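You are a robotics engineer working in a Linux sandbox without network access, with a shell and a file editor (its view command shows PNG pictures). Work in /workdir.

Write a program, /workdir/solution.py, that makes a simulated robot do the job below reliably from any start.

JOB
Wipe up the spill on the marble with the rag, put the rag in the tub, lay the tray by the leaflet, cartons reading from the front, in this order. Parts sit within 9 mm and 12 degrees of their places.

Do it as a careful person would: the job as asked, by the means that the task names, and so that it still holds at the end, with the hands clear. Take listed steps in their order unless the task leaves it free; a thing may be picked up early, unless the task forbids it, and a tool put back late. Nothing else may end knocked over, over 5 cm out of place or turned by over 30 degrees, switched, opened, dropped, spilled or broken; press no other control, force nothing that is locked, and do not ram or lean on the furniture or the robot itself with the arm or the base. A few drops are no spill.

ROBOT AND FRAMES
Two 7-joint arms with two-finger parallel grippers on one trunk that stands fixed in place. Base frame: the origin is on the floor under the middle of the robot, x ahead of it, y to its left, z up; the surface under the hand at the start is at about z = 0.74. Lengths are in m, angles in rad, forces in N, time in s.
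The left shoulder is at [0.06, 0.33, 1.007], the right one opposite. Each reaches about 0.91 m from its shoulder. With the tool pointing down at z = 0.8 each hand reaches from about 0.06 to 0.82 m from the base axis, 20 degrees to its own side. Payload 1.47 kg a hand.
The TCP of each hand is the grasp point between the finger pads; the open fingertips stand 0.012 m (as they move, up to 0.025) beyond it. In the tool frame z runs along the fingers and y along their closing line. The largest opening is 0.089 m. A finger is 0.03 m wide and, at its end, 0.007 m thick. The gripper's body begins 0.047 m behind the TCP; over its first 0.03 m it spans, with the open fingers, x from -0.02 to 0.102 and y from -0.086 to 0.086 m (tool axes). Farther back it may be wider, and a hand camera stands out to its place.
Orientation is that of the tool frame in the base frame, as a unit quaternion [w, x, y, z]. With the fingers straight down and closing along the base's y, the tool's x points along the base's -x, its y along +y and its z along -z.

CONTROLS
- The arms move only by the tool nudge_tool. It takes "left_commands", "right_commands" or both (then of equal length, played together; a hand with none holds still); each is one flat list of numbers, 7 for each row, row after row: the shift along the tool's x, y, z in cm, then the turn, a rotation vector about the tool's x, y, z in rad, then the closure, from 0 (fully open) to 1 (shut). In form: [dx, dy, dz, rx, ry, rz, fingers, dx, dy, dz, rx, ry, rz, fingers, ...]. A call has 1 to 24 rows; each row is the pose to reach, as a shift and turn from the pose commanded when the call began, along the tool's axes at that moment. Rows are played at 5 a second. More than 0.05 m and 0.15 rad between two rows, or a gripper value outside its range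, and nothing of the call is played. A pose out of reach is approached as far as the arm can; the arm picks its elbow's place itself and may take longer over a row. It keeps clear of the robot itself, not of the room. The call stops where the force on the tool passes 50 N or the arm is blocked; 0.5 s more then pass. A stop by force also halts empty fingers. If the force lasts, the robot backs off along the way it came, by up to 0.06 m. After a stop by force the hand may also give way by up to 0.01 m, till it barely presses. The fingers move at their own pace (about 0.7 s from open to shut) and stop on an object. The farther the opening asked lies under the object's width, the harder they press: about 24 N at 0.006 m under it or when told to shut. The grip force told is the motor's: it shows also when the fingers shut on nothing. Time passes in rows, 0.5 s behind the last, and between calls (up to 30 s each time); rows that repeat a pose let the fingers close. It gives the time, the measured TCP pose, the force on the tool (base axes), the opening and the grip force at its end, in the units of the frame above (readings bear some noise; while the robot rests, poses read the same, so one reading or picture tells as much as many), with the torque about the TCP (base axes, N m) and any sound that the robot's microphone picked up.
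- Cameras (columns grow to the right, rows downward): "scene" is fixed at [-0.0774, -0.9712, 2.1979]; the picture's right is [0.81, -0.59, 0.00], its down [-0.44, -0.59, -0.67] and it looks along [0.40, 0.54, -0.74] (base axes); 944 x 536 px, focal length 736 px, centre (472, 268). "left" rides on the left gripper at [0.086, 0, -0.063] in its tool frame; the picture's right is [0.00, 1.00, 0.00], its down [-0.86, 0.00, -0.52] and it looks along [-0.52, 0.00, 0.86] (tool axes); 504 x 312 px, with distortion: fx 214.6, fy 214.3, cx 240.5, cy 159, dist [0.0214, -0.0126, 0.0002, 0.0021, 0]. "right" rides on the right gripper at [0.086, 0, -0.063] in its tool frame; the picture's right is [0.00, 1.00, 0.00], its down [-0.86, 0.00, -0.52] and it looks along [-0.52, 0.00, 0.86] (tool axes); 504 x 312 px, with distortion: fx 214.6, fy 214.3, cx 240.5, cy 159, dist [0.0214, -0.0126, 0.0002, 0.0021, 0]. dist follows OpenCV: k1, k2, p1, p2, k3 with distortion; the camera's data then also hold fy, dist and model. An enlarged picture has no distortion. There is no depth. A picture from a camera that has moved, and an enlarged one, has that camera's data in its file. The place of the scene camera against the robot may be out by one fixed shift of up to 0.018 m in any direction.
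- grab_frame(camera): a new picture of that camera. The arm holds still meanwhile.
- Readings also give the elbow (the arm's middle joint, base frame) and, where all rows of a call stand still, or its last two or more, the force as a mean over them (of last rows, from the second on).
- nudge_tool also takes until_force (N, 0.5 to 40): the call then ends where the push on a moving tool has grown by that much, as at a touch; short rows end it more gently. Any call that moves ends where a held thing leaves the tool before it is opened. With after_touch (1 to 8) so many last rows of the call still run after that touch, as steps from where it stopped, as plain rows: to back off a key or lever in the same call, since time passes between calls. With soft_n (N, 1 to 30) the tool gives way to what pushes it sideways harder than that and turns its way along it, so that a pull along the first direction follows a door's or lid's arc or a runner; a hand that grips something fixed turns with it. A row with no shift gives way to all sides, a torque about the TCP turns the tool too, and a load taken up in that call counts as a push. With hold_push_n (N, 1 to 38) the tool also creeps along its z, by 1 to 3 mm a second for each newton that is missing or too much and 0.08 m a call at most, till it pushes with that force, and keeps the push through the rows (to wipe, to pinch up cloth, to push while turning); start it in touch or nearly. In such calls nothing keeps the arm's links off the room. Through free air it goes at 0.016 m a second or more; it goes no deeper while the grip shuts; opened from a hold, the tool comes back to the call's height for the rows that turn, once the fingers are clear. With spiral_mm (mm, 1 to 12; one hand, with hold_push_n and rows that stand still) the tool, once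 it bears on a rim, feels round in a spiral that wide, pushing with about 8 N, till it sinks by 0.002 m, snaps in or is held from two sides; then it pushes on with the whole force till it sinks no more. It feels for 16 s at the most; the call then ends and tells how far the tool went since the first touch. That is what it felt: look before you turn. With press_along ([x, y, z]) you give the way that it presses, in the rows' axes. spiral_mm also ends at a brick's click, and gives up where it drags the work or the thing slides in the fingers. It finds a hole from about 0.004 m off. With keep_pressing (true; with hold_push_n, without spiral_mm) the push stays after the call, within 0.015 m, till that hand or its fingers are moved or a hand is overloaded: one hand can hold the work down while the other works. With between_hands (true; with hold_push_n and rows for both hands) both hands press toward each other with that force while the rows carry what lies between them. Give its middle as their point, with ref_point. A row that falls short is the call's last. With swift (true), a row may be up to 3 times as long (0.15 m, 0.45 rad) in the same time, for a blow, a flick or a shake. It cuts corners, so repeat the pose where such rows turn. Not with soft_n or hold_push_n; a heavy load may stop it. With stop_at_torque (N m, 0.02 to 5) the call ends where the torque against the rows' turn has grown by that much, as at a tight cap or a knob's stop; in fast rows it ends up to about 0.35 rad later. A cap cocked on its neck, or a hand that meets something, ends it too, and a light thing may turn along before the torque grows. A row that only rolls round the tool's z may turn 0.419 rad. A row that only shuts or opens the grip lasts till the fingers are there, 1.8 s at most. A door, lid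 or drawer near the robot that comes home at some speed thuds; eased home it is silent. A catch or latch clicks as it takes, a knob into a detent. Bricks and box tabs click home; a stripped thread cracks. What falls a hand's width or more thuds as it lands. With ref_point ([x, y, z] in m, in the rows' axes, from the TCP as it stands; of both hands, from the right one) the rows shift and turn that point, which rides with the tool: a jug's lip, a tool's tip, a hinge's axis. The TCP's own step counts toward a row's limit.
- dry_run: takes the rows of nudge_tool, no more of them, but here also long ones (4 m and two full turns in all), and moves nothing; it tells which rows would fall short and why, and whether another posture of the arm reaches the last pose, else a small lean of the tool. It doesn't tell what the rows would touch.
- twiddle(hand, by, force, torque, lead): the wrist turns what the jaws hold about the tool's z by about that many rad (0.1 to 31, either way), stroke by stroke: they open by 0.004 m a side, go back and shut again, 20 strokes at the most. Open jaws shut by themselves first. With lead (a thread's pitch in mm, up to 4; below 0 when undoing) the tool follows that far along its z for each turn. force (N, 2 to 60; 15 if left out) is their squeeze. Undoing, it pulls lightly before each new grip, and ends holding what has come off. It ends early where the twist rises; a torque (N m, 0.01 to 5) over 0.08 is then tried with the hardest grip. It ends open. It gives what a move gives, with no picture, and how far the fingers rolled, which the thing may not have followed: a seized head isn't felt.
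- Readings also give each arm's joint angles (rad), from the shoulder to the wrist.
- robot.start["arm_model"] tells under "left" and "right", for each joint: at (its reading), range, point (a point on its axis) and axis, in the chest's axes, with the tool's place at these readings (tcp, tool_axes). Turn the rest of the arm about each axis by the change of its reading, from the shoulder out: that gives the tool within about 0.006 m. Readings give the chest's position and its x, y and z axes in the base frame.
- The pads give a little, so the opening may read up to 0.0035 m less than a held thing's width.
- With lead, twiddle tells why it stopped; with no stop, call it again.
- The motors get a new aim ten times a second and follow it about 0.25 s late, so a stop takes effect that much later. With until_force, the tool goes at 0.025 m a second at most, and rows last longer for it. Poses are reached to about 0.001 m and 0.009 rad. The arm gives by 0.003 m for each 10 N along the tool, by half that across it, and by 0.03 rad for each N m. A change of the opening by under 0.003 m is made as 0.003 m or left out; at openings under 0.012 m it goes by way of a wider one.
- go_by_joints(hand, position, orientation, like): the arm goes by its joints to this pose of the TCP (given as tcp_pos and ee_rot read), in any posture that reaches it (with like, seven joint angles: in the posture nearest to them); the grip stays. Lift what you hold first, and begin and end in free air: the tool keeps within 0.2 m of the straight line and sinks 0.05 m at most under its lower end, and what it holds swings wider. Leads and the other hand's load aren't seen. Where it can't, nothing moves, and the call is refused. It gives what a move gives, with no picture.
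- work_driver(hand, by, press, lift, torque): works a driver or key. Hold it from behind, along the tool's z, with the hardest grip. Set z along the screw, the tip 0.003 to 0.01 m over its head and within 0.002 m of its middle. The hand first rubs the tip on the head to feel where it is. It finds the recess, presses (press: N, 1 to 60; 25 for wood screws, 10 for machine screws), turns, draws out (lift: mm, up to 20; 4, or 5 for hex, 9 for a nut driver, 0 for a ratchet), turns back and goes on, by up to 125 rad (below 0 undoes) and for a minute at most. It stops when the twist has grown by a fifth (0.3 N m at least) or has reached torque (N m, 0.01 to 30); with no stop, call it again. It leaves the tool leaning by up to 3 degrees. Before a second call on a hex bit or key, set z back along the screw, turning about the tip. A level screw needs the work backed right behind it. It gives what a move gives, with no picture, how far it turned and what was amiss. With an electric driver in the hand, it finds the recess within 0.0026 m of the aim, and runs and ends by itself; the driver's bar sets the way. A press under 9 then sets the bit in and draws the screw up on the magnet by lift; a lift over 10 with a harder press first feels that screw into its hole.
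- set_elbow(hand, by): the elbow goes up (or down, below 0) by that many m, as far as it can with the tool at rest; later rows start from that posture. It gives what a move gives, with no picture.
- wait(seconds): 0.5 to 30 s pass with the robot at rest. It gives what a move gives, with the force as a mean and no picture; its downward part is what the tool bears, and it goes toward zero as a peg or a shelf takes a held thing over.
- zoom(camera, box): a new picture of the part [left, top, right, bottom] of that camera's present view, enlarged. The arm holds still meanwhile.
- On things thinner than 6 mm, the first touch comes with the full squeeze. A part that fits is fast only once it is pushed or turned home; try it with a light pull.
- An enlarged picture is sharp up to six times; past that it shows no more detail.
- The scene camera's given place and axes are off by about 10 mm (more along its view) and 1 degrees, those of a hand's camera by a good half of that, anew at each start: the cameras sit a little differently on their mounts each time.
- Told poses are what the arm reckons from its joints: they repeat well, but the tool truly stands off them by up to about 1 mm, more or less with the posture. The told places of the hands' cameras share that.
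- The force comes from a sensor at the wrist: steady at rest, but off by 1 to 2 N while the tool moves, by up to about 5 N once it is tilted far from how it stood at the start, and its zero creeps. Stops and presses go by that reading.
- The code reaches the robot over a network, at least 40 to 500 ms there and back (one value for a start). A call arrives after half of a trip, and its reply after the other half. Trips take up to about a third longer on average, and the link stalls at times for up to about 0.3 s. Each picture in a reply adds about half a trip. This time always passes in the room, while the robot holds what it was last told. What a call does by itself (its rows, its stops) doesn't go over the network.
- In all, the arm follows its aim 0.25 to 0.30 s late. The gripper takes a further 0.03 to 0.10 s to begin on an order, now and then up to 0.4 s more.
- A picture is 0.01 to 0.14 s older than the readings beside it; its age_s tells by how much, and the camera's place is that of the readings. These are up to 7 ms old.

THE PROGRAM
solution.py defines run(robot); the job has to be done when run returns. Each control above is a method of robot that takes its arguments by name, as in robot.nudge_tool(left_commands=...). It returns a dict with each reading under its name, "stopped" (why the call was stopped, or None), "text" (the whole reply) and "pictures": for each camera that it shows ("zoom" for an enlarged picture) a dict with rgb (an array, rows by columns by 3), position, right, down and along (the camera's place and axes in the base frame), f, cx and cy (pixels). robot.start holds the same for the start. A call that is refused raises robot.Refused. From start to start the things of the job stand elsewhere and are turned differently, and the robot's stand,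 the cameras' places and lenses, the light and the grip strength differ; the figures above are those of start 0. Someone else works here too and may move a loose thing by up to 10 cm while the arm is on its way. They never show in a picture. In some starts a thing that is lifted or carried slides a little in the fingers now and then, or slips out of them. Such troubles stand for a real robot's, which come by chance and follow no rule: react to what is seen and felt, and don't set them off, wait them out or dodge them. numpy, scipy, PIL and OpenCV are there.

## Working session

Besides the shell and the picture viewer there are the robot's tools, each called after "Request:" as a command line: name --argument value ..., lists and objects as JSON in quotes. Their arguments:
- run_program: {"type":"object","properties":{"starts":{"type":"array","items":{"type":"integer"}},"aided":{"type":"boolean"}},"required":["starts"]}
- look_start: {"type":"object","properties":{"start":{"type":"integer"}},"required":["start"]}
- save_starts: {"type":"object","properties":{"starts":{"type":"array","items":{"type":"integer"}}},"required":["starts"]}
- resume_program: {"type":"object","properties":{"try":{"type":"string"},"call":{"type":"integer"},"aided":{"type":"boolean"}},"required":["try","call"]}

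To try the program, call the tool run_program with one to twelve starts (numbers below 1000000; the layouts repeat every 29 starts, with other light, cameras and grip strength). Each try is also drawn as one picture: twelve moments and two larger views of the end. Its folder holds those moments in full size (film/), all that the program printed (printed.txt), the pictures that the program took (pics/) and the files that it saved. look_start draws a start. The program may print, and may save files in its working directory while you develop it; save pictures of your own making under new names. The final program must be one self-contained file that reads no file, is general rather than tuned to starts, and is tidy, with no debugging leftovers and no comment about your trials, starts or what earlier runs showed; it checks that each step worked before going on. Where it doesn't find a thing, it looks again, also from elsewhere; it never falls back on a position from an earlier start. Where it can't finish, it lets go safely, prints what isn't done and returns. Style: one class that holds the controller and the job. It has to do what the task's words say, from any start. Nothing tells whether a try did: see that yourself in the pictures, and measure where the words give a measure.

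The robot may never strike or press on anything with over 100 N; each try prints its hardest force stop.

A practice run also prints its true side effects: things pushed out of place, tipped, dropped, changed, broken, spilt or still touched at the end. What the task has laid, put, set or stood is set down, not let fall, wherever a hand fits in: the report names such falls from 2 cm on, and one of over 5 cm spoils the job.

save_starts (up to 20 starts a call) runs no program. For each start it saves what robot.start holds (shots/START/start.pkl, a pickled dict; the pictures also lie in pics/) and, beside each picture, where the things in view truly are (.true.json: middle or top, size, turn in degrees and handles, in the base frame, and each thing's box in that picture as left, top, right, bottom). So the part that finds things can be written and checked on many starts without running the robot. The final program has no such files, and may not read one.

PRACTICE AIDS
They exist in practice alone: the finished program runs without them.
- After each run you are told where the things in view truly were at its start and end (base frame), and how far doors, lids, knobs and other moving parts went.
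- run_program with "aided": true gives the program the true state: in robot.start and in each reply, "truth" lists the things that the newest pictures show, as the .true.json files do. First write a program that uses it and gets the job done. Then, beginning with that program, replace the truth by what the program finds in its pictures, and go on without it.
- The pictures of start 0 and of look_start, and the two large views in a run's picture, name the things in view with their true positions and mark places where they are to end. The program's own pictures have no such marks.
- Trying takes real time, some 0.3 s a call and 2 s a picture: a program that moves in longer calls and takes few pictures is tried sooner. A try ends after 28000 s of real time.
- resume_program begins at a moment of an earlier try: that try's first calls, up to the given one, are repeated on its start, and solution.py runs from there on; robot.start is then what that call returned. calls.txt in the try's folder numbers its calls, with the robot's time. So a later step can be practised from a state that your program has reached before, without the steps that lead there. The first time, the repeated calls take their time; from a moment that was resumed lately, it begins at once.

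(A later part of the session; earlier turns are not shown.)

```bash
cd /workdir && cat src/b_see.py
```

```text
def calibrate(views, middle):
    """How a hand's camera sits on its mount: the correction under which the marble's veins agree in all views.

    Returns the correction and the miss that is left, in m."""
    step, count, radius = 0.0015, 440, 18
    ticks = (np.arange(count) - count / 2) * step
    grid = np.stack(np.broadcast_arrays(middle[0] + ticks[:, None], middle[1] + ticks[None, :], TABLE), -1)
    bare = [morph(v.valid & (v.saturation < 0.12) & (v.shade > 0.5) & (v.rgb.max(2) < 250), cv2.MORPH_ERODE, 3)
            for v in views]
    mount, left_over = np.zeros(6), np.inf
    for reach in (26, 6, 3):
        placed, maps, pairs = [remount(v, mount) for v in views], [], []
        for view, mask in zip(placed, bare):
            pixels = project(view, grid)
            level, weight = sample(np.log(view.value), pixels), sample(mask, pixels)
            fine, coarse = (blur(level * weight, s) / (blur(weight, s) + 1e-4) for s in (1.2, 5))
            maps.append((np.clip(fine - coarse, -0.06, 0.06) * weight, weight))
        for i, j in itertools.combinations(range(len(views)), 2):
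            for u, v in itertools.product(range(radius + reach, count - radius - reach, 14), repeat=2):
                patch = np.s_[u - radius:u + radius + 1, v - radius:v + radius + 1]
                if maps[i][1][patch].mean() < 0.97 or maps[j][1][patch].mean() < 0.9 or maps[i][0][patch].std() < 0.005:
                    continue
                wide = radius + reach
                score = cv2.matchTemplate(maps[j][0][u - wide:u + wide + 1, v - wide:v + wide + 1], maps[i][0][patch],
                                          cv2.TM_CCOEFF_NORMED)
                k, m = np.unravel_index(score.argmax(), score.shape)
                if score[k, m] > 0.72 and 0 < min(k, m) and max(k, m) < 2 * reach:
                    peak = [(a - c) / (2 * (a - 2 * b + c))
                            for a, b, c in (score[k - 1:k + 2, m], score[k, m - 1:m + 2])]
                    twin = grid[u, v] + step * np.array([k + peak[0] - reach, m + peak[1] - reach, 0])
                    pairs.append((i, j, *project(placed[i], grid[u, v]), *project(placed[j], twin)))
        if len(pairs) < 30:
            return mount, np.inf
        pairs = np.array(pairs)
        index, rows = pairs[:, :2].astype(int), np.arange(len(pairs))

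        def misses(x):
            spots = np.array([unproject(remount(v, x), pairs[:, 2:].reshape(-1, 2, 2), TABLE) for v in views])
            apart = spots[index[:, 0], rows, 0, :2] - spots[index[:, 1], rows, 1, :2]
            return np.r_[apart.ravel() * 1000, x[:3] / 0.01, x[3:] / 0.02]

        for loss in ("soft_l1", "cauchy"):
            result = least_squares(misses, mount, loss=loss, f_scale=0.5, x_scale=0.01)
            mount, left_over = result.x, np.median(abs(result.fun)) / 1000
    return mount, left_over


def find_leaflet(views):
    """The leaflet's pose, from the coloured patches of its print; None if they are not seen."""
    marks = np.array([(u, v * np.cos(LEAFLET_SLOPE) - SIZE["leaflet"][1] / 2, TABLE + v * np.sin(LEAFLET_SLOPE))
                      for _, u, v in PRINT])
    patches = [[np.array([pixels_of(b).mean(0) for b in blobs(colour_mask(view, name), 6)] + [(-1e4, -1e4)])
                for name, _, _ in PRINT] for view in views]

    def misses(poses):
        c, s = np.cos(poses[:, 2]), np.sin(poses[:, 2])
        columns = []
        for k, (x, y, z) in enumerate(marks):
            points = np.c_[poses[:, 0] + c * x - s * y, poses[:, 1] + s * x + c * y, np.full(len(poses), z)]
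            for view, seen in zip(views, patches):
                columns.append(np.linalg.norm(project(view, points)[:, None] - seen[k], axis=2).min(1))
        return np.minimum(np.array(columns).T, 8)

    poses = block(np.arange(0.6, 1.15, 0.01), np.arange(-0.3, 0.6, 0.01), FRONT + np.arange(-0.6, 0.61, 0.1))
    for span in (0.003, 0.001):
        best = poses[misses(poses).sum(1).argmin()]
        poses = best + block(*[np.arange(-6, 7) * span] * 2, np.arange(-6, 7) * span * 5)
    best = poses[misses(poses).sum(1).argmin()]
    found = misses(best[None]).reshape(len(marks), -1).min(1) < 3
    return resting("leaflet", best[:2], best[2]) if found.sum() >= 5 else None


def millimetre(view, pose):
    """Pixels to a millimetre at this pose."""
    return 0.001 * view.f / max((pose[:3, 3] - view.position) @ view.axes[:, 2], 0.02)


def share_seen(view, points):
    """The part of the hull of these points that is in the picture and not behind a finger."""
    if ((points - view.position) @ view.axes[:, 2]).min() < 0.01:
        return 0.0
    return min(1.0, (painted(view, points) & view.valid).sum() / (cv2.contourArea(outline(view, points)) + 1e-6))


def edge_points(view, blob):
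    """The points of a blob's border that are the thing's own edge: not in a dent, nor a finger's or the picture's."""
    border = np.concatenate(cv2.findContours(blob.astype(np.uint8), cv2.RETR_EXTERNAL, cv2.CHAIN_APPROX_NONE)[0])[:, 0]
    hull = cv2.fillConvexPoly(np.zeros(blob.shape, np.uint8), cv2.convexHull(border), 1)
    depth = cv2.distanceTransform(hull, cv2.DIST_L2, 3)
    border = border[(view.inner & (depth < 3 + 0.06 * depth.max()))[border[:, 1], border[:, 0]]]
    return border[::max(1, len(border) // 300)].astype(float)


def fit_outline(view, hull, edges, pose):
    """Slides and turns a pose till the hull's outline lies on the edge points; also gives the part that then do."""
    unit = max(1.0, 0.8 * millimetre(view, pose))

    def moved(x):
        return pose @ frame((0.05 * x[0], 0.05 * x[1], 0), 0.5 * x[2])

    def misses(x):
        pixels = project(view, apply(moved(x), hull))
        corners = pixels[cv2.convexHull(pixels.astype(np.float32), returnPoints=False)[:, 0]]
        sides = np.roll(corners, -1, 0) - corners
        normals = sides[:, ::-1] * (1, -1) / (np.linalg.norm(sides, axis=1)[:, None] + 1e-9)
        return np.r_[((edges @ normals.T - (corners * normals).sum(1)).max(1) + 0.5) / unit, x]

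    x = np.zeros(3)
    for loss, scale in (("soft_l1", 2.0), ("cauchy", 1.0)):
        result = least_squares(misses, x, loss=loss, f_scale=scale, max_nfev=30, ftol=1e-4)
        x = result.x
    return moved(x), np.mean(abs(result.fun[:len(edges)]) < 2.2)


def filled(blob):
    borders = cv2.findContours(blob.astype(np.uint8), cv2.RETR_EXTERNAL, cv2.CHAIN_APPROX_NONE)[0]
    return cv2.drawContours(np.zeros(blob.shape, np.uint8), borders, -1, 1, -1) > 0


def outlined(view, blob, pose, hull):
    """The part of a hull's outline, as far as it is in view, that the blob's border follows."""
    line = morph(painted(view, apply(pose, hull)), cv2.MORPH_GRADIENT, 1) & view.inner
    near = morph(blob, cv2.MORPH_GRADIENT, max(2, round(2.5 * millimetre(view, pose))))
    return (near & line).sum() / max(20, line.sum())


def rectangle(points):
    """Middle, sides (the longer first) and yaw of the smallest rectangle round these points, seen from above."""
    middle, sides, angle = cv2.minAreaRect((points[:, :2] * 1000).astype(np.float32))
    return np.array(middle) / 1000, np.sort(sides)[::-1] / 1000, np.radians(angle) + (sides[0] < sides[1]) * PI / 2


def patches_of(view, name, level):
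    """The patches of a thing's colour that are not too large for it: (mask, middle, sides, yaw) of each."""
    length, width, height = SIZE[KIND[name]]
    scale = 0.001 * view.f / (view.position[2] - TABLE)
    mask = morph(colour_mask(view, name, level), cv2.MORPH_CLOSE, max(1, int(1.5 * scale)))
    for blob in blobs(mask, 0.08 * length * width * 1e6 * scale ** 2):
        blob = filled(blob) & view.valid
        middle, sides, yaw = rectangle(unproject(view, pixels_of(blob), TABLE + height * 0.6))
        if sides[0] < 1.3 * length + 2 * height and 0.5 * width < sides[1] < 1.5 * width + 2 * height:
            yield blob, middle, sides, yaw


def sight_large(view, name, level, floor_at):
    """Fits the tray, the tub or the rag to each patch of its colour; yields (pose, agreement from 0 to 1)."""
    for blob, middle, _, yaw in patches_of(view, name, level):
        pose, edges = resting(name, middle, yaw), edge_points(view, blob)
        if name == "rag":
            yield pose, min(1.0, blob.sum() / painted(view, apply(pose, HULL[name])).sum() / 0.35)
        elif len(edges) >= 20:
            pose, on_edge = max((fit_outline(view, HULL[name], edges, pose @ frame(yaw=turn)) for turn in (0, PI / 2)),
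                                key=lambda fit: fit[1])
            yield pose, min(outlined(view, blob, pose, HULL[name]) + 0.1, on_edge + 0.15, 1.0)


def edge_steps(view, kind, poses):
    """The change of colour across each piece of a carton's edges, for each of some poses that lie close together.

    Also gives which pieces are in view, and which belong to the outline."""
    corners, middle = HULL[kind], poses[len(poses) // 2]
    pixels = project(view, apply(middle, corners))
    order = cv2.convexHull(pixels.astype(np.float32), returnPoints=False)[:, 0]
    contour = {tuple(sorted(pair)) for pair in zip(order, np.roll(order, 1))}
    points, normals, outer = [], [], []
    for a, b in sorted(contour | {(1, 3), (3, 7), (5, 7), (1, 5)}):
        side = pixels[b] - pixels[a]
        count = round(np.linalg.norm(corners[b] - corners[a]) / 0.009)
        if np.linalg.norm(side) > 3 * count:
            points.append(np.linspace(corners[a], corners[b], 4 * count + 2)[1:-1])
            normals += [side[::-1] * (1, -1) / np.linalg.norm(side)] * 4 * count
            outer += [(a, b) in contour] * count
    if not points:
        return np.zeros((len(poses), 1)), np.zeros((len(poses), 1), bool), np.ones(1, bool)
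    pixels = project(view, carried(poses, np.concatenate(points)))
    across = np.array(normals) * np.clip(0.9 * millimetre(view, middle), 1.2, 2.2)
    steps = (sample(view.logarithm, pixels + across) - sample(view.logarithm, pixels - across))
    seen = sample(view.inner, pixels).reshape(len(poses), -1, 4).min(2) > 0.99
    return abs(steps.reshape(len(poses), -1, 4, 3).mean(2)).max(2) * seen, seen, np.array(outer)


def fit_edges(view, name, pose):
    """Moves a carton's pose onto its edges, trying in each stage of its search all the changes of that stage.

    Returns the pose and the part of its visible outline along which there is an edge."""
    roll = about_x(roll_of(name, pose))
    for changes in SEARCH[KIND[name]]:
        poses = pose @ roll.T @ changes @ roll
        steps, seen, outer = edge_steps(view, KIND[name], poses)
        best = np.where(seen, np.sqrt(np.minimum(steps, 1.0)), 0.25).sum(1).argmax()
        pose = poses[best]
    return pose, (steps[best, outer] > 0.07).sum() / max(8, seen[best, outer].sum())


def level_changes(along, across, turn):
    """All changes of a pose in its level plane; each of the three ranges is (step, steps to either side)."""
    return np.array([frame((x, y, 0), yaw) for x, y, yaw in
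                     block(*(step * np.arange(-count, count + 1) for step, count in (along, across, turn)))])


FINE = level_changes((0.0005, 3), (0.0005, 3), (0.005, 3))
SEARCH = {"long": [level_changes((0, 0), (0.0013, 7), (0.013, 7)), level_changes((0.0012, 55), (0, 0), (0, 0)), FINE],
          "small": [level_changes((0.0015, 5), (0.0015, 5), (0.045, 5)),
                    level_changes((0.0007, 2), (0.0007, 2), (0.015, 3)), FINE]}


def has_colour(view, name, pose):
    """Whether the top of a carton in this pose shows its colour, be it pale under a sheen."""
    top = painted(view, apply(pose, HULL[KIND[name]][1::2] * (0.9, 0.8, 1))) & view.valid
    if top.sum() < 20:
        return False
    if name in COLOUR:
        return colour_mask(view, name, 2)[top].mean() > 0.4
    return colour_mask(view, name, 2)[top].mean() > 0.25 and np.median((view.value * view.saturation)[top]) < 0.07


def sight_carton(view, name, guess):
    """Fits a carton near a guessed pose; gives (pose, agreement from 0 to 1)."""
    pose, on_edge = fit_edges(view, name, guess)
    return pose, on_edge * has_colour(view, name, pose)


def sight_cartons(view, name, level, floor_at):
    """Fits a carton to each patch of its colour; yields (pose, agreement from 0 to 1)."""
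    for blob, middle, _, yaw in patches_of(view, name, level):
        pose, edges = resting(name, middle, yaw, floor_at(middle)), edge_points(view, blob)
        if KIND[name] == "small" and len(edges) >= 20:
            pose = max((fit_outline(view, HULL["small"], edges, pose @ frame(yaw=turn)) for turn in (0, PI / 4)),
                       key=lambda fit: fit[1])[0]
        yield sight_carton(view, name, pose)


def sight_rolled(view, name, guess, floor):
    """The pose of a long carton near the guess, if it is plain to see that it leans or lies on its side; else None."""
    _, width, height = SIZE["long"]
    fits = []
    for roll in (0, *np.outer((1, -1), (0.45, 0.65, 0.85, 1.1, PI / 2)).ravel()):
        z = floor + (width * abs(np.sin(roll)) + height * np.cos(roll)) / 2
        middle = unproject(view, project(view, guess[:3, 3]), z)
        pose, agreement = sight_carton(view, name, frame(middle, yaw_of(guess)) @ about_x(roll))
        steps, seen, _ = edge_steps(view, "long", pose[None])
        fits.append((np.sqrt(np.minimum(steps, 1)).sum() / max(20, seen.sum()), agreement, pose))
    _, agreement, pose = max(fits, key=lambda fit: fit[0])
    if agreement < 0.85 or not roll_of(name, pose) or share_seen(view, apply(pose, HULL["long"])) < 0.9:
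        return None
    if not on_side(name, pose):
        return pose
    eye = apply(np.linalg.inv(pose), view.position)
    if abs(eye[2]) < 0.25 * np.linalg.norm(eye):
        return None
    face = block(np.linspace(-0.082, 0.082, 110), np.linspace(-0.006, 0.006, 5), (np.sign(eye[2]) * height / 2,))
    ground, ink = np.percentile(sample(view.balanced.min(2), project(view, apply(pose, face))), (50, 97))
    printed = (ink - ground) / (ink + ground + 0.05) > 0.13
    return pose if printed == (eye[2] > 0) else pose @ about_x(PI)


def bottle_masks(view, pose):
    """The pixels of a bottle's body, of its black cap and of the coloured disc on that."""
    body, cap, top = (painted(view, apply(pose, points)) for points in (HULL["bottle"], CAP, LID))
    height = apply(np.linalg.inv(pose), view.position)[2]
    top &= height > 0.029
    cap &= ~(top if height > 0.0155 else body)
    return body & ~cap & ~top, cap, top


def cap_contrast(view, cap, coloured):
    if min((cap & view.valid).sum(), (coloured & view.valid).sum()) < 3:
        return -1.0
    return 1 - np.median(view.value[cap & view.valid]) / np.percentile(view.value[coloured & view.valid], 70)


def match_standing(view, name, pose):
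    """Shifts a standing bottle to where its body, black cap and coloured top fit best; gives (pose, agreement)."""
    colour = (colour_mask(view, name, 2) * np.clip(view.shade / 0.3, 0, 1)).astype(np.float32)
    dark = np.clip((0.75 - view.shade) / 0.45, 0, 1).astype(np.float32)
    for reach in (22, 5, 0):
        body, cap, top = bottle_masks(view, pose)
        if min((cap & view.valid).sum(), ((body | top) & view.valid).sum()) < 3:
            return pose, 0.0
        halo = morph(body | cap, cv2.MORPH_DILATE, max(2, int(3 * millimetre(view, pose)))) & ~(body | cap | top)
        if reach:
            x, y, w, h = cv2.boundingRect(halo.astype(np.uint8))
            pad = int(reach * millimetre(view, pose)) + 1
            score = sum(cv2.matchTemplate(np.pad(image, pad)[y:y + h + 2 * pad, x:x + w + 2 * pad],
                                          weights[y:y + h, x:x + w].astype(np.float32), cv2.TM_CCORR)
                        for image, weights in ((colour, 0.5 * body + 1.0 * top - 0.5 * cap - 0.3 * halo),
                                               (dark, 1.0 * cap - 1.0 * top - 0.3 * halo)))
            shift = np.array(np.unravel_index(score.argmax(), score.shape))[::-1] - pad
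            anchor = apply(pose, (0, 0, 0.022))
            pose = frame(unproject(view, project(view, anchor) + shift, anchor[2]) - anchor) @ pose
    lid, alone = 1.0, 1.35 - colour[halo].mean()
    if (top & view.valid).sum() > 20:
        lid = (colour_mask(view, name, 3) & (view.shade > 0.3))[top].mean() + 0.45
        alone = max(alone, dark[cap].mean() + 0.1)
    coloured = colour[(body | top) & view.valid].mean() + 0.1
    return pose, min(coloured, cap_contrast(view, cap, body | top) + 0.5, lid, alone, 1.0)


def match_lying(view, name, pose):
    """Fits a lying bottle's body to the patch of its colour; gives (pose, agreement)."""
    near = painted(view, apply(pose, HULL["bottle"] * (2, 2, 1.5)))
    for blob in blobs(colour_mask(view, name, 1) & (view.shade > 0.2) & near, 30)[:1]:
        blob, edges, tipped = filled(blob), edge_points(view, blob), frame(pitch=PI / 2)
        if len(edges) >= 12:
            level, on_edge = fit_outline(view, apply(tipped, HULL["bottle"]), edges, pose @ tipped.T)
            body, cap, _ = bottle_masks(view, level @ tipped)
            overlap = (body & blob).sum() / ((body & view.valid) | blob).sum()
            pale_cap = max(0.0, 0.5 - cap_contrast(view, cap, body))
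            return level @ tipped, 0.12 + 0.75 * overlap + 0.25 * on_edge - pale_cap
    return pose, 0.0


def sight_bottles(view, name, level, floor_at):
    """Fits a bottle, standing or else lying, to each patch of its colour; yields (pose, agreement from 0 to 1)."""
    scale = 0.001 * view.f / (view.position[2] - TABLE)
    for blob in blobs(colour_mask(view, name, level) & (view.shade > 0.3), 40 * scale ** 2):
        fits = []
        for height, longest in ((0.025, 0.1), (0.058, 0.03)):
            middle, sides, yaw = rectangle(unproject(view, pixels_of(blob), TABLE + height))
            if sides[0] < longest:
                fits.append(match_standing(view, name, resting(name, middle, 0, floor_at(middle))))
        middle, sides, yaw = rectangle(unproject(view, pixels_of(blob), TABLE + 0.012))
        if 0.03 < sides[0] < 0.08 and sides[1] < 0.04 and all(agreement < 0.88 for _, agreement in fits):
            bodies = [frame((*middle, floor_at(middle) + 0.0115), yaw + turn, PI / 2) for turn in (0, PI)]
            fits += [match_lying(view, name, body @ frame((0, 0, 0.007))) for body in bodies]
        yield from fits


def read_print(view, name, pose):
    """Turns a carton's pose so that its logo is where the print has it; None if the logo is not plain to see."""
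    x, y, radius = LOGO[KIND[name]]
    top, ink = SIZE[KIND[name]][2] / 2, view.balanced.min(2)
    turned = [pose @ frame(yaw=turn) for turn in np.arange(0, 2 * PI, PI if KIND[name] == "long" else PI / 2)]
    centres = block(*[c + np.arange(-4, 5) * 0.0005 for c in (x, y)], (top,))[:, None]
    scores = []
    for candidate in turned:
        on, off = (sample(ink, project(view, apply(candidate, centres + circle(r, 0))))
                   for r in (radius, radius + 0.0022))
        scores.append(np.percentile((on - off) / (on + off + 0.05), 25, axis=1).max())
    second, best = np.sort(scores)[-2:]
    return turned[int(np.argmax(scores))] if best > 0.07 and best > 2.5 * second else None


def refit(view, name, pose):
    """Fits a part near a pose; gives (pose, agreement from 0 to 1)."""
    fit = sight_carton if KIND[name] != "bottle" else match_lying if lying(pose) else match_standing
    return fit(view, name, pose)


def distinct(sightings, apart):
    """The sightings, best first, without those that lie nearer than that to a better one."""
    ranked = sorted(sightings, key=lambda sighting: -sighting[1])
    return [s for k, s in enumerate(ranked) if all(gap(s[0], better[0]) > apart for better in ranked[:k])]


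SIGHT = {"long": sight_cartons, "small": sight_cartons, "bottle": sight_bottles,
         "tray": sight_large, "tub": sight_large, "rag": sight_large}
```

```bash
cd /workdir && cat src/c_geom.py
```

```text
def extent(name, pose):
    """Points that span the whole of a thing."""
    return apply(pose, np.r_[HULL["bottle"], CAP] if KIND[name] == "bottle" else HULL[KIND[name]])


def outside(*parts):
    """Signed distance to a solid, from the signed distances to the bounds that make it."""
    parts = np.array(np.broadcast_arrays(*parts))
    return np.linalg.norm(np.maximum(parts, 0), axis=0) + np.minimum(parts.max(0), 0)


def footprint_distance(kind, x, y):
    radius = {"tray": 0.028, "tub": 0.01, "bottle": 0.0115}.get(kind, 0.0)
    return outside(abs(x) - SIZE[kind][0] / 2 + radius, abs(y) - SIZE[kind][1] / 2 + radius) - radius


def distance(name, pose, points):
    """How far points are from a thing; of the tray and the tub only the rim counts."""
    kind = KIND[name]
    x, y, z = np.moveaxis((points - pose[:3, 3]) @ pose[:3, :3], -1, 0)
    _, depth, height = SIZE[kind]
    beside = footprint_distance(kind, x, y)
    if kind in ("tray", "tub"):
        return outside(abs(beside + 0.004) - 0.004, z - height / 2)
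    if kind == "leaflet":
        face = (z + height / 2) * np.cos(LEAFLET_SLOPE) - (y + depth / 2) * np.sin(LEAFLET_SLOPE)
        return np.maximum(face, outside(beside, z - height / 2)) - 0.006
    return outside(beside, abs(z) - height / 2)


def clearance(points, things):
    """The least distance of each set of points (along the last axis but one) from any of the things."""
    least = np.full(points.shape[:-2], 0.05)
    low, high = points.reshape(-1, 3).min(0), points.reshape(-1, 3).max(0)
    for name, pose in things.items():
        if outside(*np.maximum(low - pose[:3, 3], pose[:3, 3] - high)) < np.linalg.norm(SIZE[KIND[name]]) / 2 + 0.05:
            least = np.minimum(least, distance(name, pose, points).min(-1))
    return least


def rim_points(name, pose, spacing=0.008):
    """Points all round the foot and the top of a thing."""
    length, width, height = SIZE[KIND[name]]
    along, across = (np.linspace(-s / 2, s / 2, int(s / spacing) + 2) for s in (length, width))
    heights = (-height / 2, height / 2)
    points = np.r_[block(along, across[[0, -1]], heights), block(along[[0, -1]], across, heights)]
    return apply(pose, points[footprint_distance(KIND[name], *points.T[:2]) < 0.002])


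def lying(pose):
    return pose[2, 2] < 0.7


def flat(name, pose):
    """Whether a part stands upright on the marble or on the tray's floor."""
    return pose[2, 2] > 0.998 and pose[2, 3] < TABLE + TRAY_FLOOR + SIZE[KIND[name]][2] / 2 + 0.002


def surface(things, points):
    """How high the marble, or what lies on it, is under each point."""
    heights = np.full(len(points), TABLE)
    for name, pose in things.items():
        if KIND[name] in ("tray", "tub", "long", "small"):
            x, y, _ = apply(np.linalg.inv(frame(pose[:3, 3], yaw_of(pose))), points).T
            inside, top = -footprint_distance(KIND[name], x, y), pose[2, 3] + SIZE[KIND[name]][2] / 2
            if name in ("tray", "tub"):
                top = np.interp(inside, (0.004, 0.008), (top, TABLE + TRAY_FLOOR))
            heights = np.where(inside > 0, np.maximum(heights, top), heights)
    return heights


def settled(name, pose, things, eye):
    """How a part rests on the things under it, if it is where this pose is as seen from the eye."""
    length, width, height = SIZE[KIND[name]]
    sole, slopes, middle, turn = np.zeros((1, 3)), (0, 0), 0.0, 0.0
    if KIND[name] != "bottle":
        sole = block(*[np.linspace(0.002 - s / 2, s / 2 - 0.002, int(s / 0.004)) for s in (length, width)], (0,))
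        slopes = (0.6, 0.6)
    elif lying(pose):
        sole = block(np.linspace(-0.027, 0.027, 14), np.linspace(-0.008, 0.008, 9), (0,))
        sole[:, 2] = width / 2 - np.sqrt(width ** 2 / 4 - sole[:, 1] ** 2)
        height, slopes, middle, turn = width, (0.6, 0), -0.004, PI / 2
    level = frame(pose[:3, 3], yaw_of(pose))
    heights = surface(things, apply(level, sole))
    z, dx, dy = (heights[0], 0, 0) if np.ptp(heights) == 0 else linprog(
        (1, middle, 0), -np.c_[np.ones(len(sole)), sole[:, :2]], sole[:, 2] - heights,
        bounds=[(None, None)] + [(-slope, slope) for slope in slopes]).x
    level[:3, :3] = level[:3, :3] @ Rotation.from_euler("YX", (-np.arctan(dx), np.arctan(dy))).as_matrix()
    level[:3, 3] = eye + (pose[:3, 3] - eye) * (z + height / 2 / level[2, 2] - eye[2]) / (pose[2, 3] - eye[2])
    return level @ frame(pitch=turn)


def gripper_points(opening):
    """Points on the fingers, the gripper's body and the wrist, in the tool frame."""
    tip, half = tip_length(opening), opening / 2
    parts = [block(np.linspace(-0.02, 0.102, 8), np.linspace(-0.086, 0.086, 11), (-0.047,)),
             block((-0.03, 0.04, 0.115), (-0.086, 0, 0.086), (-0.08,)),
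             block((-0.055, 0.03, 0.115), (-0.06, 0, 0.06), (-0.12,)),
             block((-0.06, 0.06), (-0.06, 0.06), (-0.18, -0.24))]
    for back, thick in ((0, 0.007), (0.006, 0.009), (0.012, 0.0115), (0.018, 0.014), (0.027, 0.015), (0.036, 0.017),
                        (0.048, 0.024), (0.06, 0.03)):
        parts.append(block(np.linspace(-0.015, 0.015, 6), (-half - thick, -half, half, half + thick), (tip - back,)))
    return np.concatenate(parts)


def strain(hand, tools):
    """How hard tool poses are for an arm: 0 at ease, rising toward full stretch and the wrist's stop, then inf."""
    x, z = tools[:, :3, 0], tools[:, :3, 2]
    wrist = tools[:, :3, 3] - WRIST * z - SHOULDER[hand]
    outward = wrist - (wrist * z).sum(1)[:, None] * z
    outward /= np.linalg.norm(outward, axis=1)[:, None]
    stretch = np.linalg.norm(wrist - 0.076 * outward, axis=1)
    twist = np.arccos(np.clip((outward * x).sum(1), -1, 1))
    cost = np.maximum(stretch - 0.57, 0) * 12 + np.maximum(twist - 1.0, 0) ** 2 * 0.4
    across = -SIDE[hand] * (wrist + SHOULDER[hand])[:, 1]
    return np.where((stretch < 0.632) & (stretch > 0.22) & (twist < 2.5) & (across < 0.25), cost, np.inf)


def bearing(hand, pose):
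    """The direction in which the wrist lies from the shoulder."""
    wrist = apply(tool_frame(pose), (0, 0, -WRIST)) - SHOULDER[hand]
    return np.arctan2(wrist[1], wrist[0])


def sway(hand, pose):
    """How far the tool's yaw is turned from the one at which the camera is on the side away from the shoulder."""
    return wrap(pose[3] - bearing(hand, pose) - PI)


def unwound(hand, pose):
    """The tool pose with its yaw counted so that turning evenly between two of them never passes the wrist's stop."""
    return np.array([*pose[:3], bearing(hand, pose) + PI + sway(hand, pose), pose[4]])


def raised(pose, by):
    return pose + np.array([0, 0, by, 0, 0])


def between(a, b, step=0.04, turn=0.11):
    """Tool poses from a (left out) to b, no farther apart than step and turn."""
    count = np.ceil(max(np.linalg.norm(b[:3] - a[:3]) / step, np.linalg.norm(b[3:] - a[3:]) / turn, 1))
    return [a + (b - a) * k / count for k in range(1, int(count) + 1)]


def frames(poses):
    return np.array([tool_frame(pose) for pose in poses])


def list_grips(kind):
    """The ways to hold a kind of thing: the tool's frame in the thing's, the width between the pads, and a cost."""
    length, width, height = SIZE[kind]
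    grips = []

    def add(tip, yaw, lean, size, cost, bite=0.0, roll=0.0):
        tool = about_x(-roll) @ frame(tip, yaw, PI + lean) @ frame((0, 0, bite - tip_length(size)))
        grips.append(SimpleNamespace(tool=tool, width=size, cost=cost, steep=abs(lean) > 1))

    for lean in (0, 0.25, 0.45, 0.65):
        rise = 0.015 * np.sin(lean) - height / 2
        if kind == "small":
            for k in range(4):
                add((0, 0, rise + 0.0065), k * PI / 2, lean, (width, length)[k % 2], lean ** 2)
        elif kind == "long":
            for yaw, offset in itertools.product((0, PI), np.arange(-3, 4) * 0.015):
                add((offset * np.cos(yaw), 0, rise + 0.0065), yaw, lean, width, lean ** 2 + 15 * abs(offset - 0.015))
            for yaw, roll in itertools.product((0, PI), (-PI / 2, PI / 2)):
                add((0, 0, 0.003), yaw, lean, height, 5 * lean, roll=roll)
        elif kind == "bottle":
            add((0, 0, 0.001), 0, lean, width, lean ** 2, 0.008)
        elif kind == "tray":
            for side, turn, offset in itertools.product((-1, 1), (0, PI), (-0.07, 0, 0.07)):
                add((offset, side * 0.085, rise + 0.006), turn, lean, 0.007, lean ** 2 + 8 * abs(offset))
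    if kind == "bottle":
        for lean, bite in ((1.1, 0.003), (PI / 2, 0.007), (-PI / 2, 0.007), (1.9, 0.004), (-1.24, 0.004)):
            add((0, 0, -0.002), 0, lean, width, 2.0, bite)
    return grips


GRIPS = {kind: list_grips(kind) for kind in ("small", "long", "bottle", "tray")}


def spins(name, pose):
    """The poses in which a thing looks the same as in this one."""
    count = 1 if KIND[name] != "bottle" else 2 if lying(pose) else 18
    return np.array([pose @ frame(yaw=2 * PI * k / count) for k in range(count)])


def grip_costs(hand, name, pose, things):
    """For each grip: the cost of coming down on the thing in this pose with it (inf: can't), and the tool's pose."""
    costs, poses = [], []
    for grip in GRIPS[KIND[name]]:
        askew = spins(name, pose) @ grip.tool
        options = [unwound(hand, tool_pose(tool)) for tool in askew]
        tools = frames(options)
        cost = np.maximum(strain(hand, tools), strain(hand, frame((0, 0, 0.09)) @ tools))
        cost += 0.01 * (1 - tools[:, 0, 0]) + 10 * abs(askew[:, 2, 1])
        awkward = [abs(option[4]) > 1.15 or (option[4] > 0.8 and abs(sway(hand, option)) < 0.5) for option in options]
        cost[awkward | (abs(askew[:, 2, 1]) > 0.7)] = np.inf
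        can = np.isfinite(cost)
        if can.any():
            points = carried(tools[can], gripper_points(grip.width + 0.005))
            room = clearance(points, things) + 0.002
            fits = (room > 0) & (points[..., 2].min(1) > TABLE + 0.0015)
            cost[can] += np.where(fits, (np.maximum(0.012 - room, 0) / 0.007) ** 2, np.inf)
        costs.append(cost.min())
        poses.append(options[cost.argmin()])
    return np.array(costs), poses


def tipping(pose, angle):
    """The moves, step by step up to that angle, that tip a long carton from its side toward its back."""
    sign = np.sign(pose[2, 1])
    edge = pose @ frame((0, -sign * SIZE["long"][1] / 2, -SIZE["long"][2] / 2))
    return np.array([frame((0, 0, 0.002)) @ edge @ about_x(-sign * part) @ np.linalg.inv(edge)
                     for part in np.linspace(0, angle, 10)])


def righted(pose):
    """The pose with the wrist over the same spot but the tool leaning little, so that the wrist can turn freely."""
    lean = min(pose[4], 0.4)
    shift = WRIST * (np.sin(pose[4]) - np.sin(lean)) * np.array([np.cos(pose[3]), np.sin(pose[3])])
    return np.array([*pose[:2] + shift, pose[2], pose[3], lean])


def find_route(hand, start, goal, points, things):
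    """Corner poses of the lowest way between two tool poses that keeps the points (tool frame) clear of all things."""
    start, goal = unwound(hand, start), unwound(hand, goal)
    along, inward = goal[:2] - start[:2], SHOULDER[hand][:2] - (start + goal)[:2] / 2
    sideways, inward = along[::-1] * (-1, 1) / (np.linalg.norm(along) + 1e-6), inward / np.linalg.norm(inward)
    detours = (None, 0.06 * sideways, -0.06 * sideways, 0.1 * inward, 0.2 * inward)
    turning = abs(sway(hand, start) - sway(hand, goal)) > 0.15
    for height, detour in itertools.product(np.arange(min(start[2], goal[2]), 1.2, 0.015), detours):
        ends = [raised(pose, max(0, height - pose[2])) for pose in (start, goal)]
        corners = [righted(pose) if turning and pose[4] > 0.5 else pose for pose in ends]
        if detour is not None:
            corners.insert(1, (corners[0] + corners[1]) / 2 + np.r_[detour, 0, 0, 0])
        corners = [ends[0]] + corners + [ends[1]]
        tools = frames([p for a, b in zip(corners, corners[1:]) for p in between(a, b, 0.015, 0.12)])
        if np.isfinite(strain(hand, tools[1:])).all():
            swept = carried(tools, points)
            if swept[..., 2].min() > TABLE + 0.012 and clearance(swept, things).min() > 0.011:
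                return corners + [goal]
    return None


def viewpoints(hand, target, reach, aside):
    """Tool poses from which the camera sees a point from that far, each from another direction.

    With aside (rad), the point lies high in the picture and that far to one side, clear of what the hand holds."""
    outward = np.arctan2(*(target - SHOULDER[hand])[1::-1]) + PI
    for turn, lean in ((0, 0.4), (0, 0.9), (0.9, 0.1), (-0.9, 0.1), (0, 0.05), (0.6, 0.85), (-0.6, 0.85), (0, 1.15),
                       (1.7, 0.1), (-1.7, 0.1)):
        for side in {aside, -aside}:
            pose = np.array([0, 0, 0, outward + turn, lean])
            dip = 0.25 if side else 0.47
            sight = np.array([-np.sin(dip) * np.cos(side), np.sin(side), np.cos(dip) * np.cos(side)])
            pose[:3] = target - apply(tool_frame(pose), CAMERA + reach * sight)
            yield pose
```

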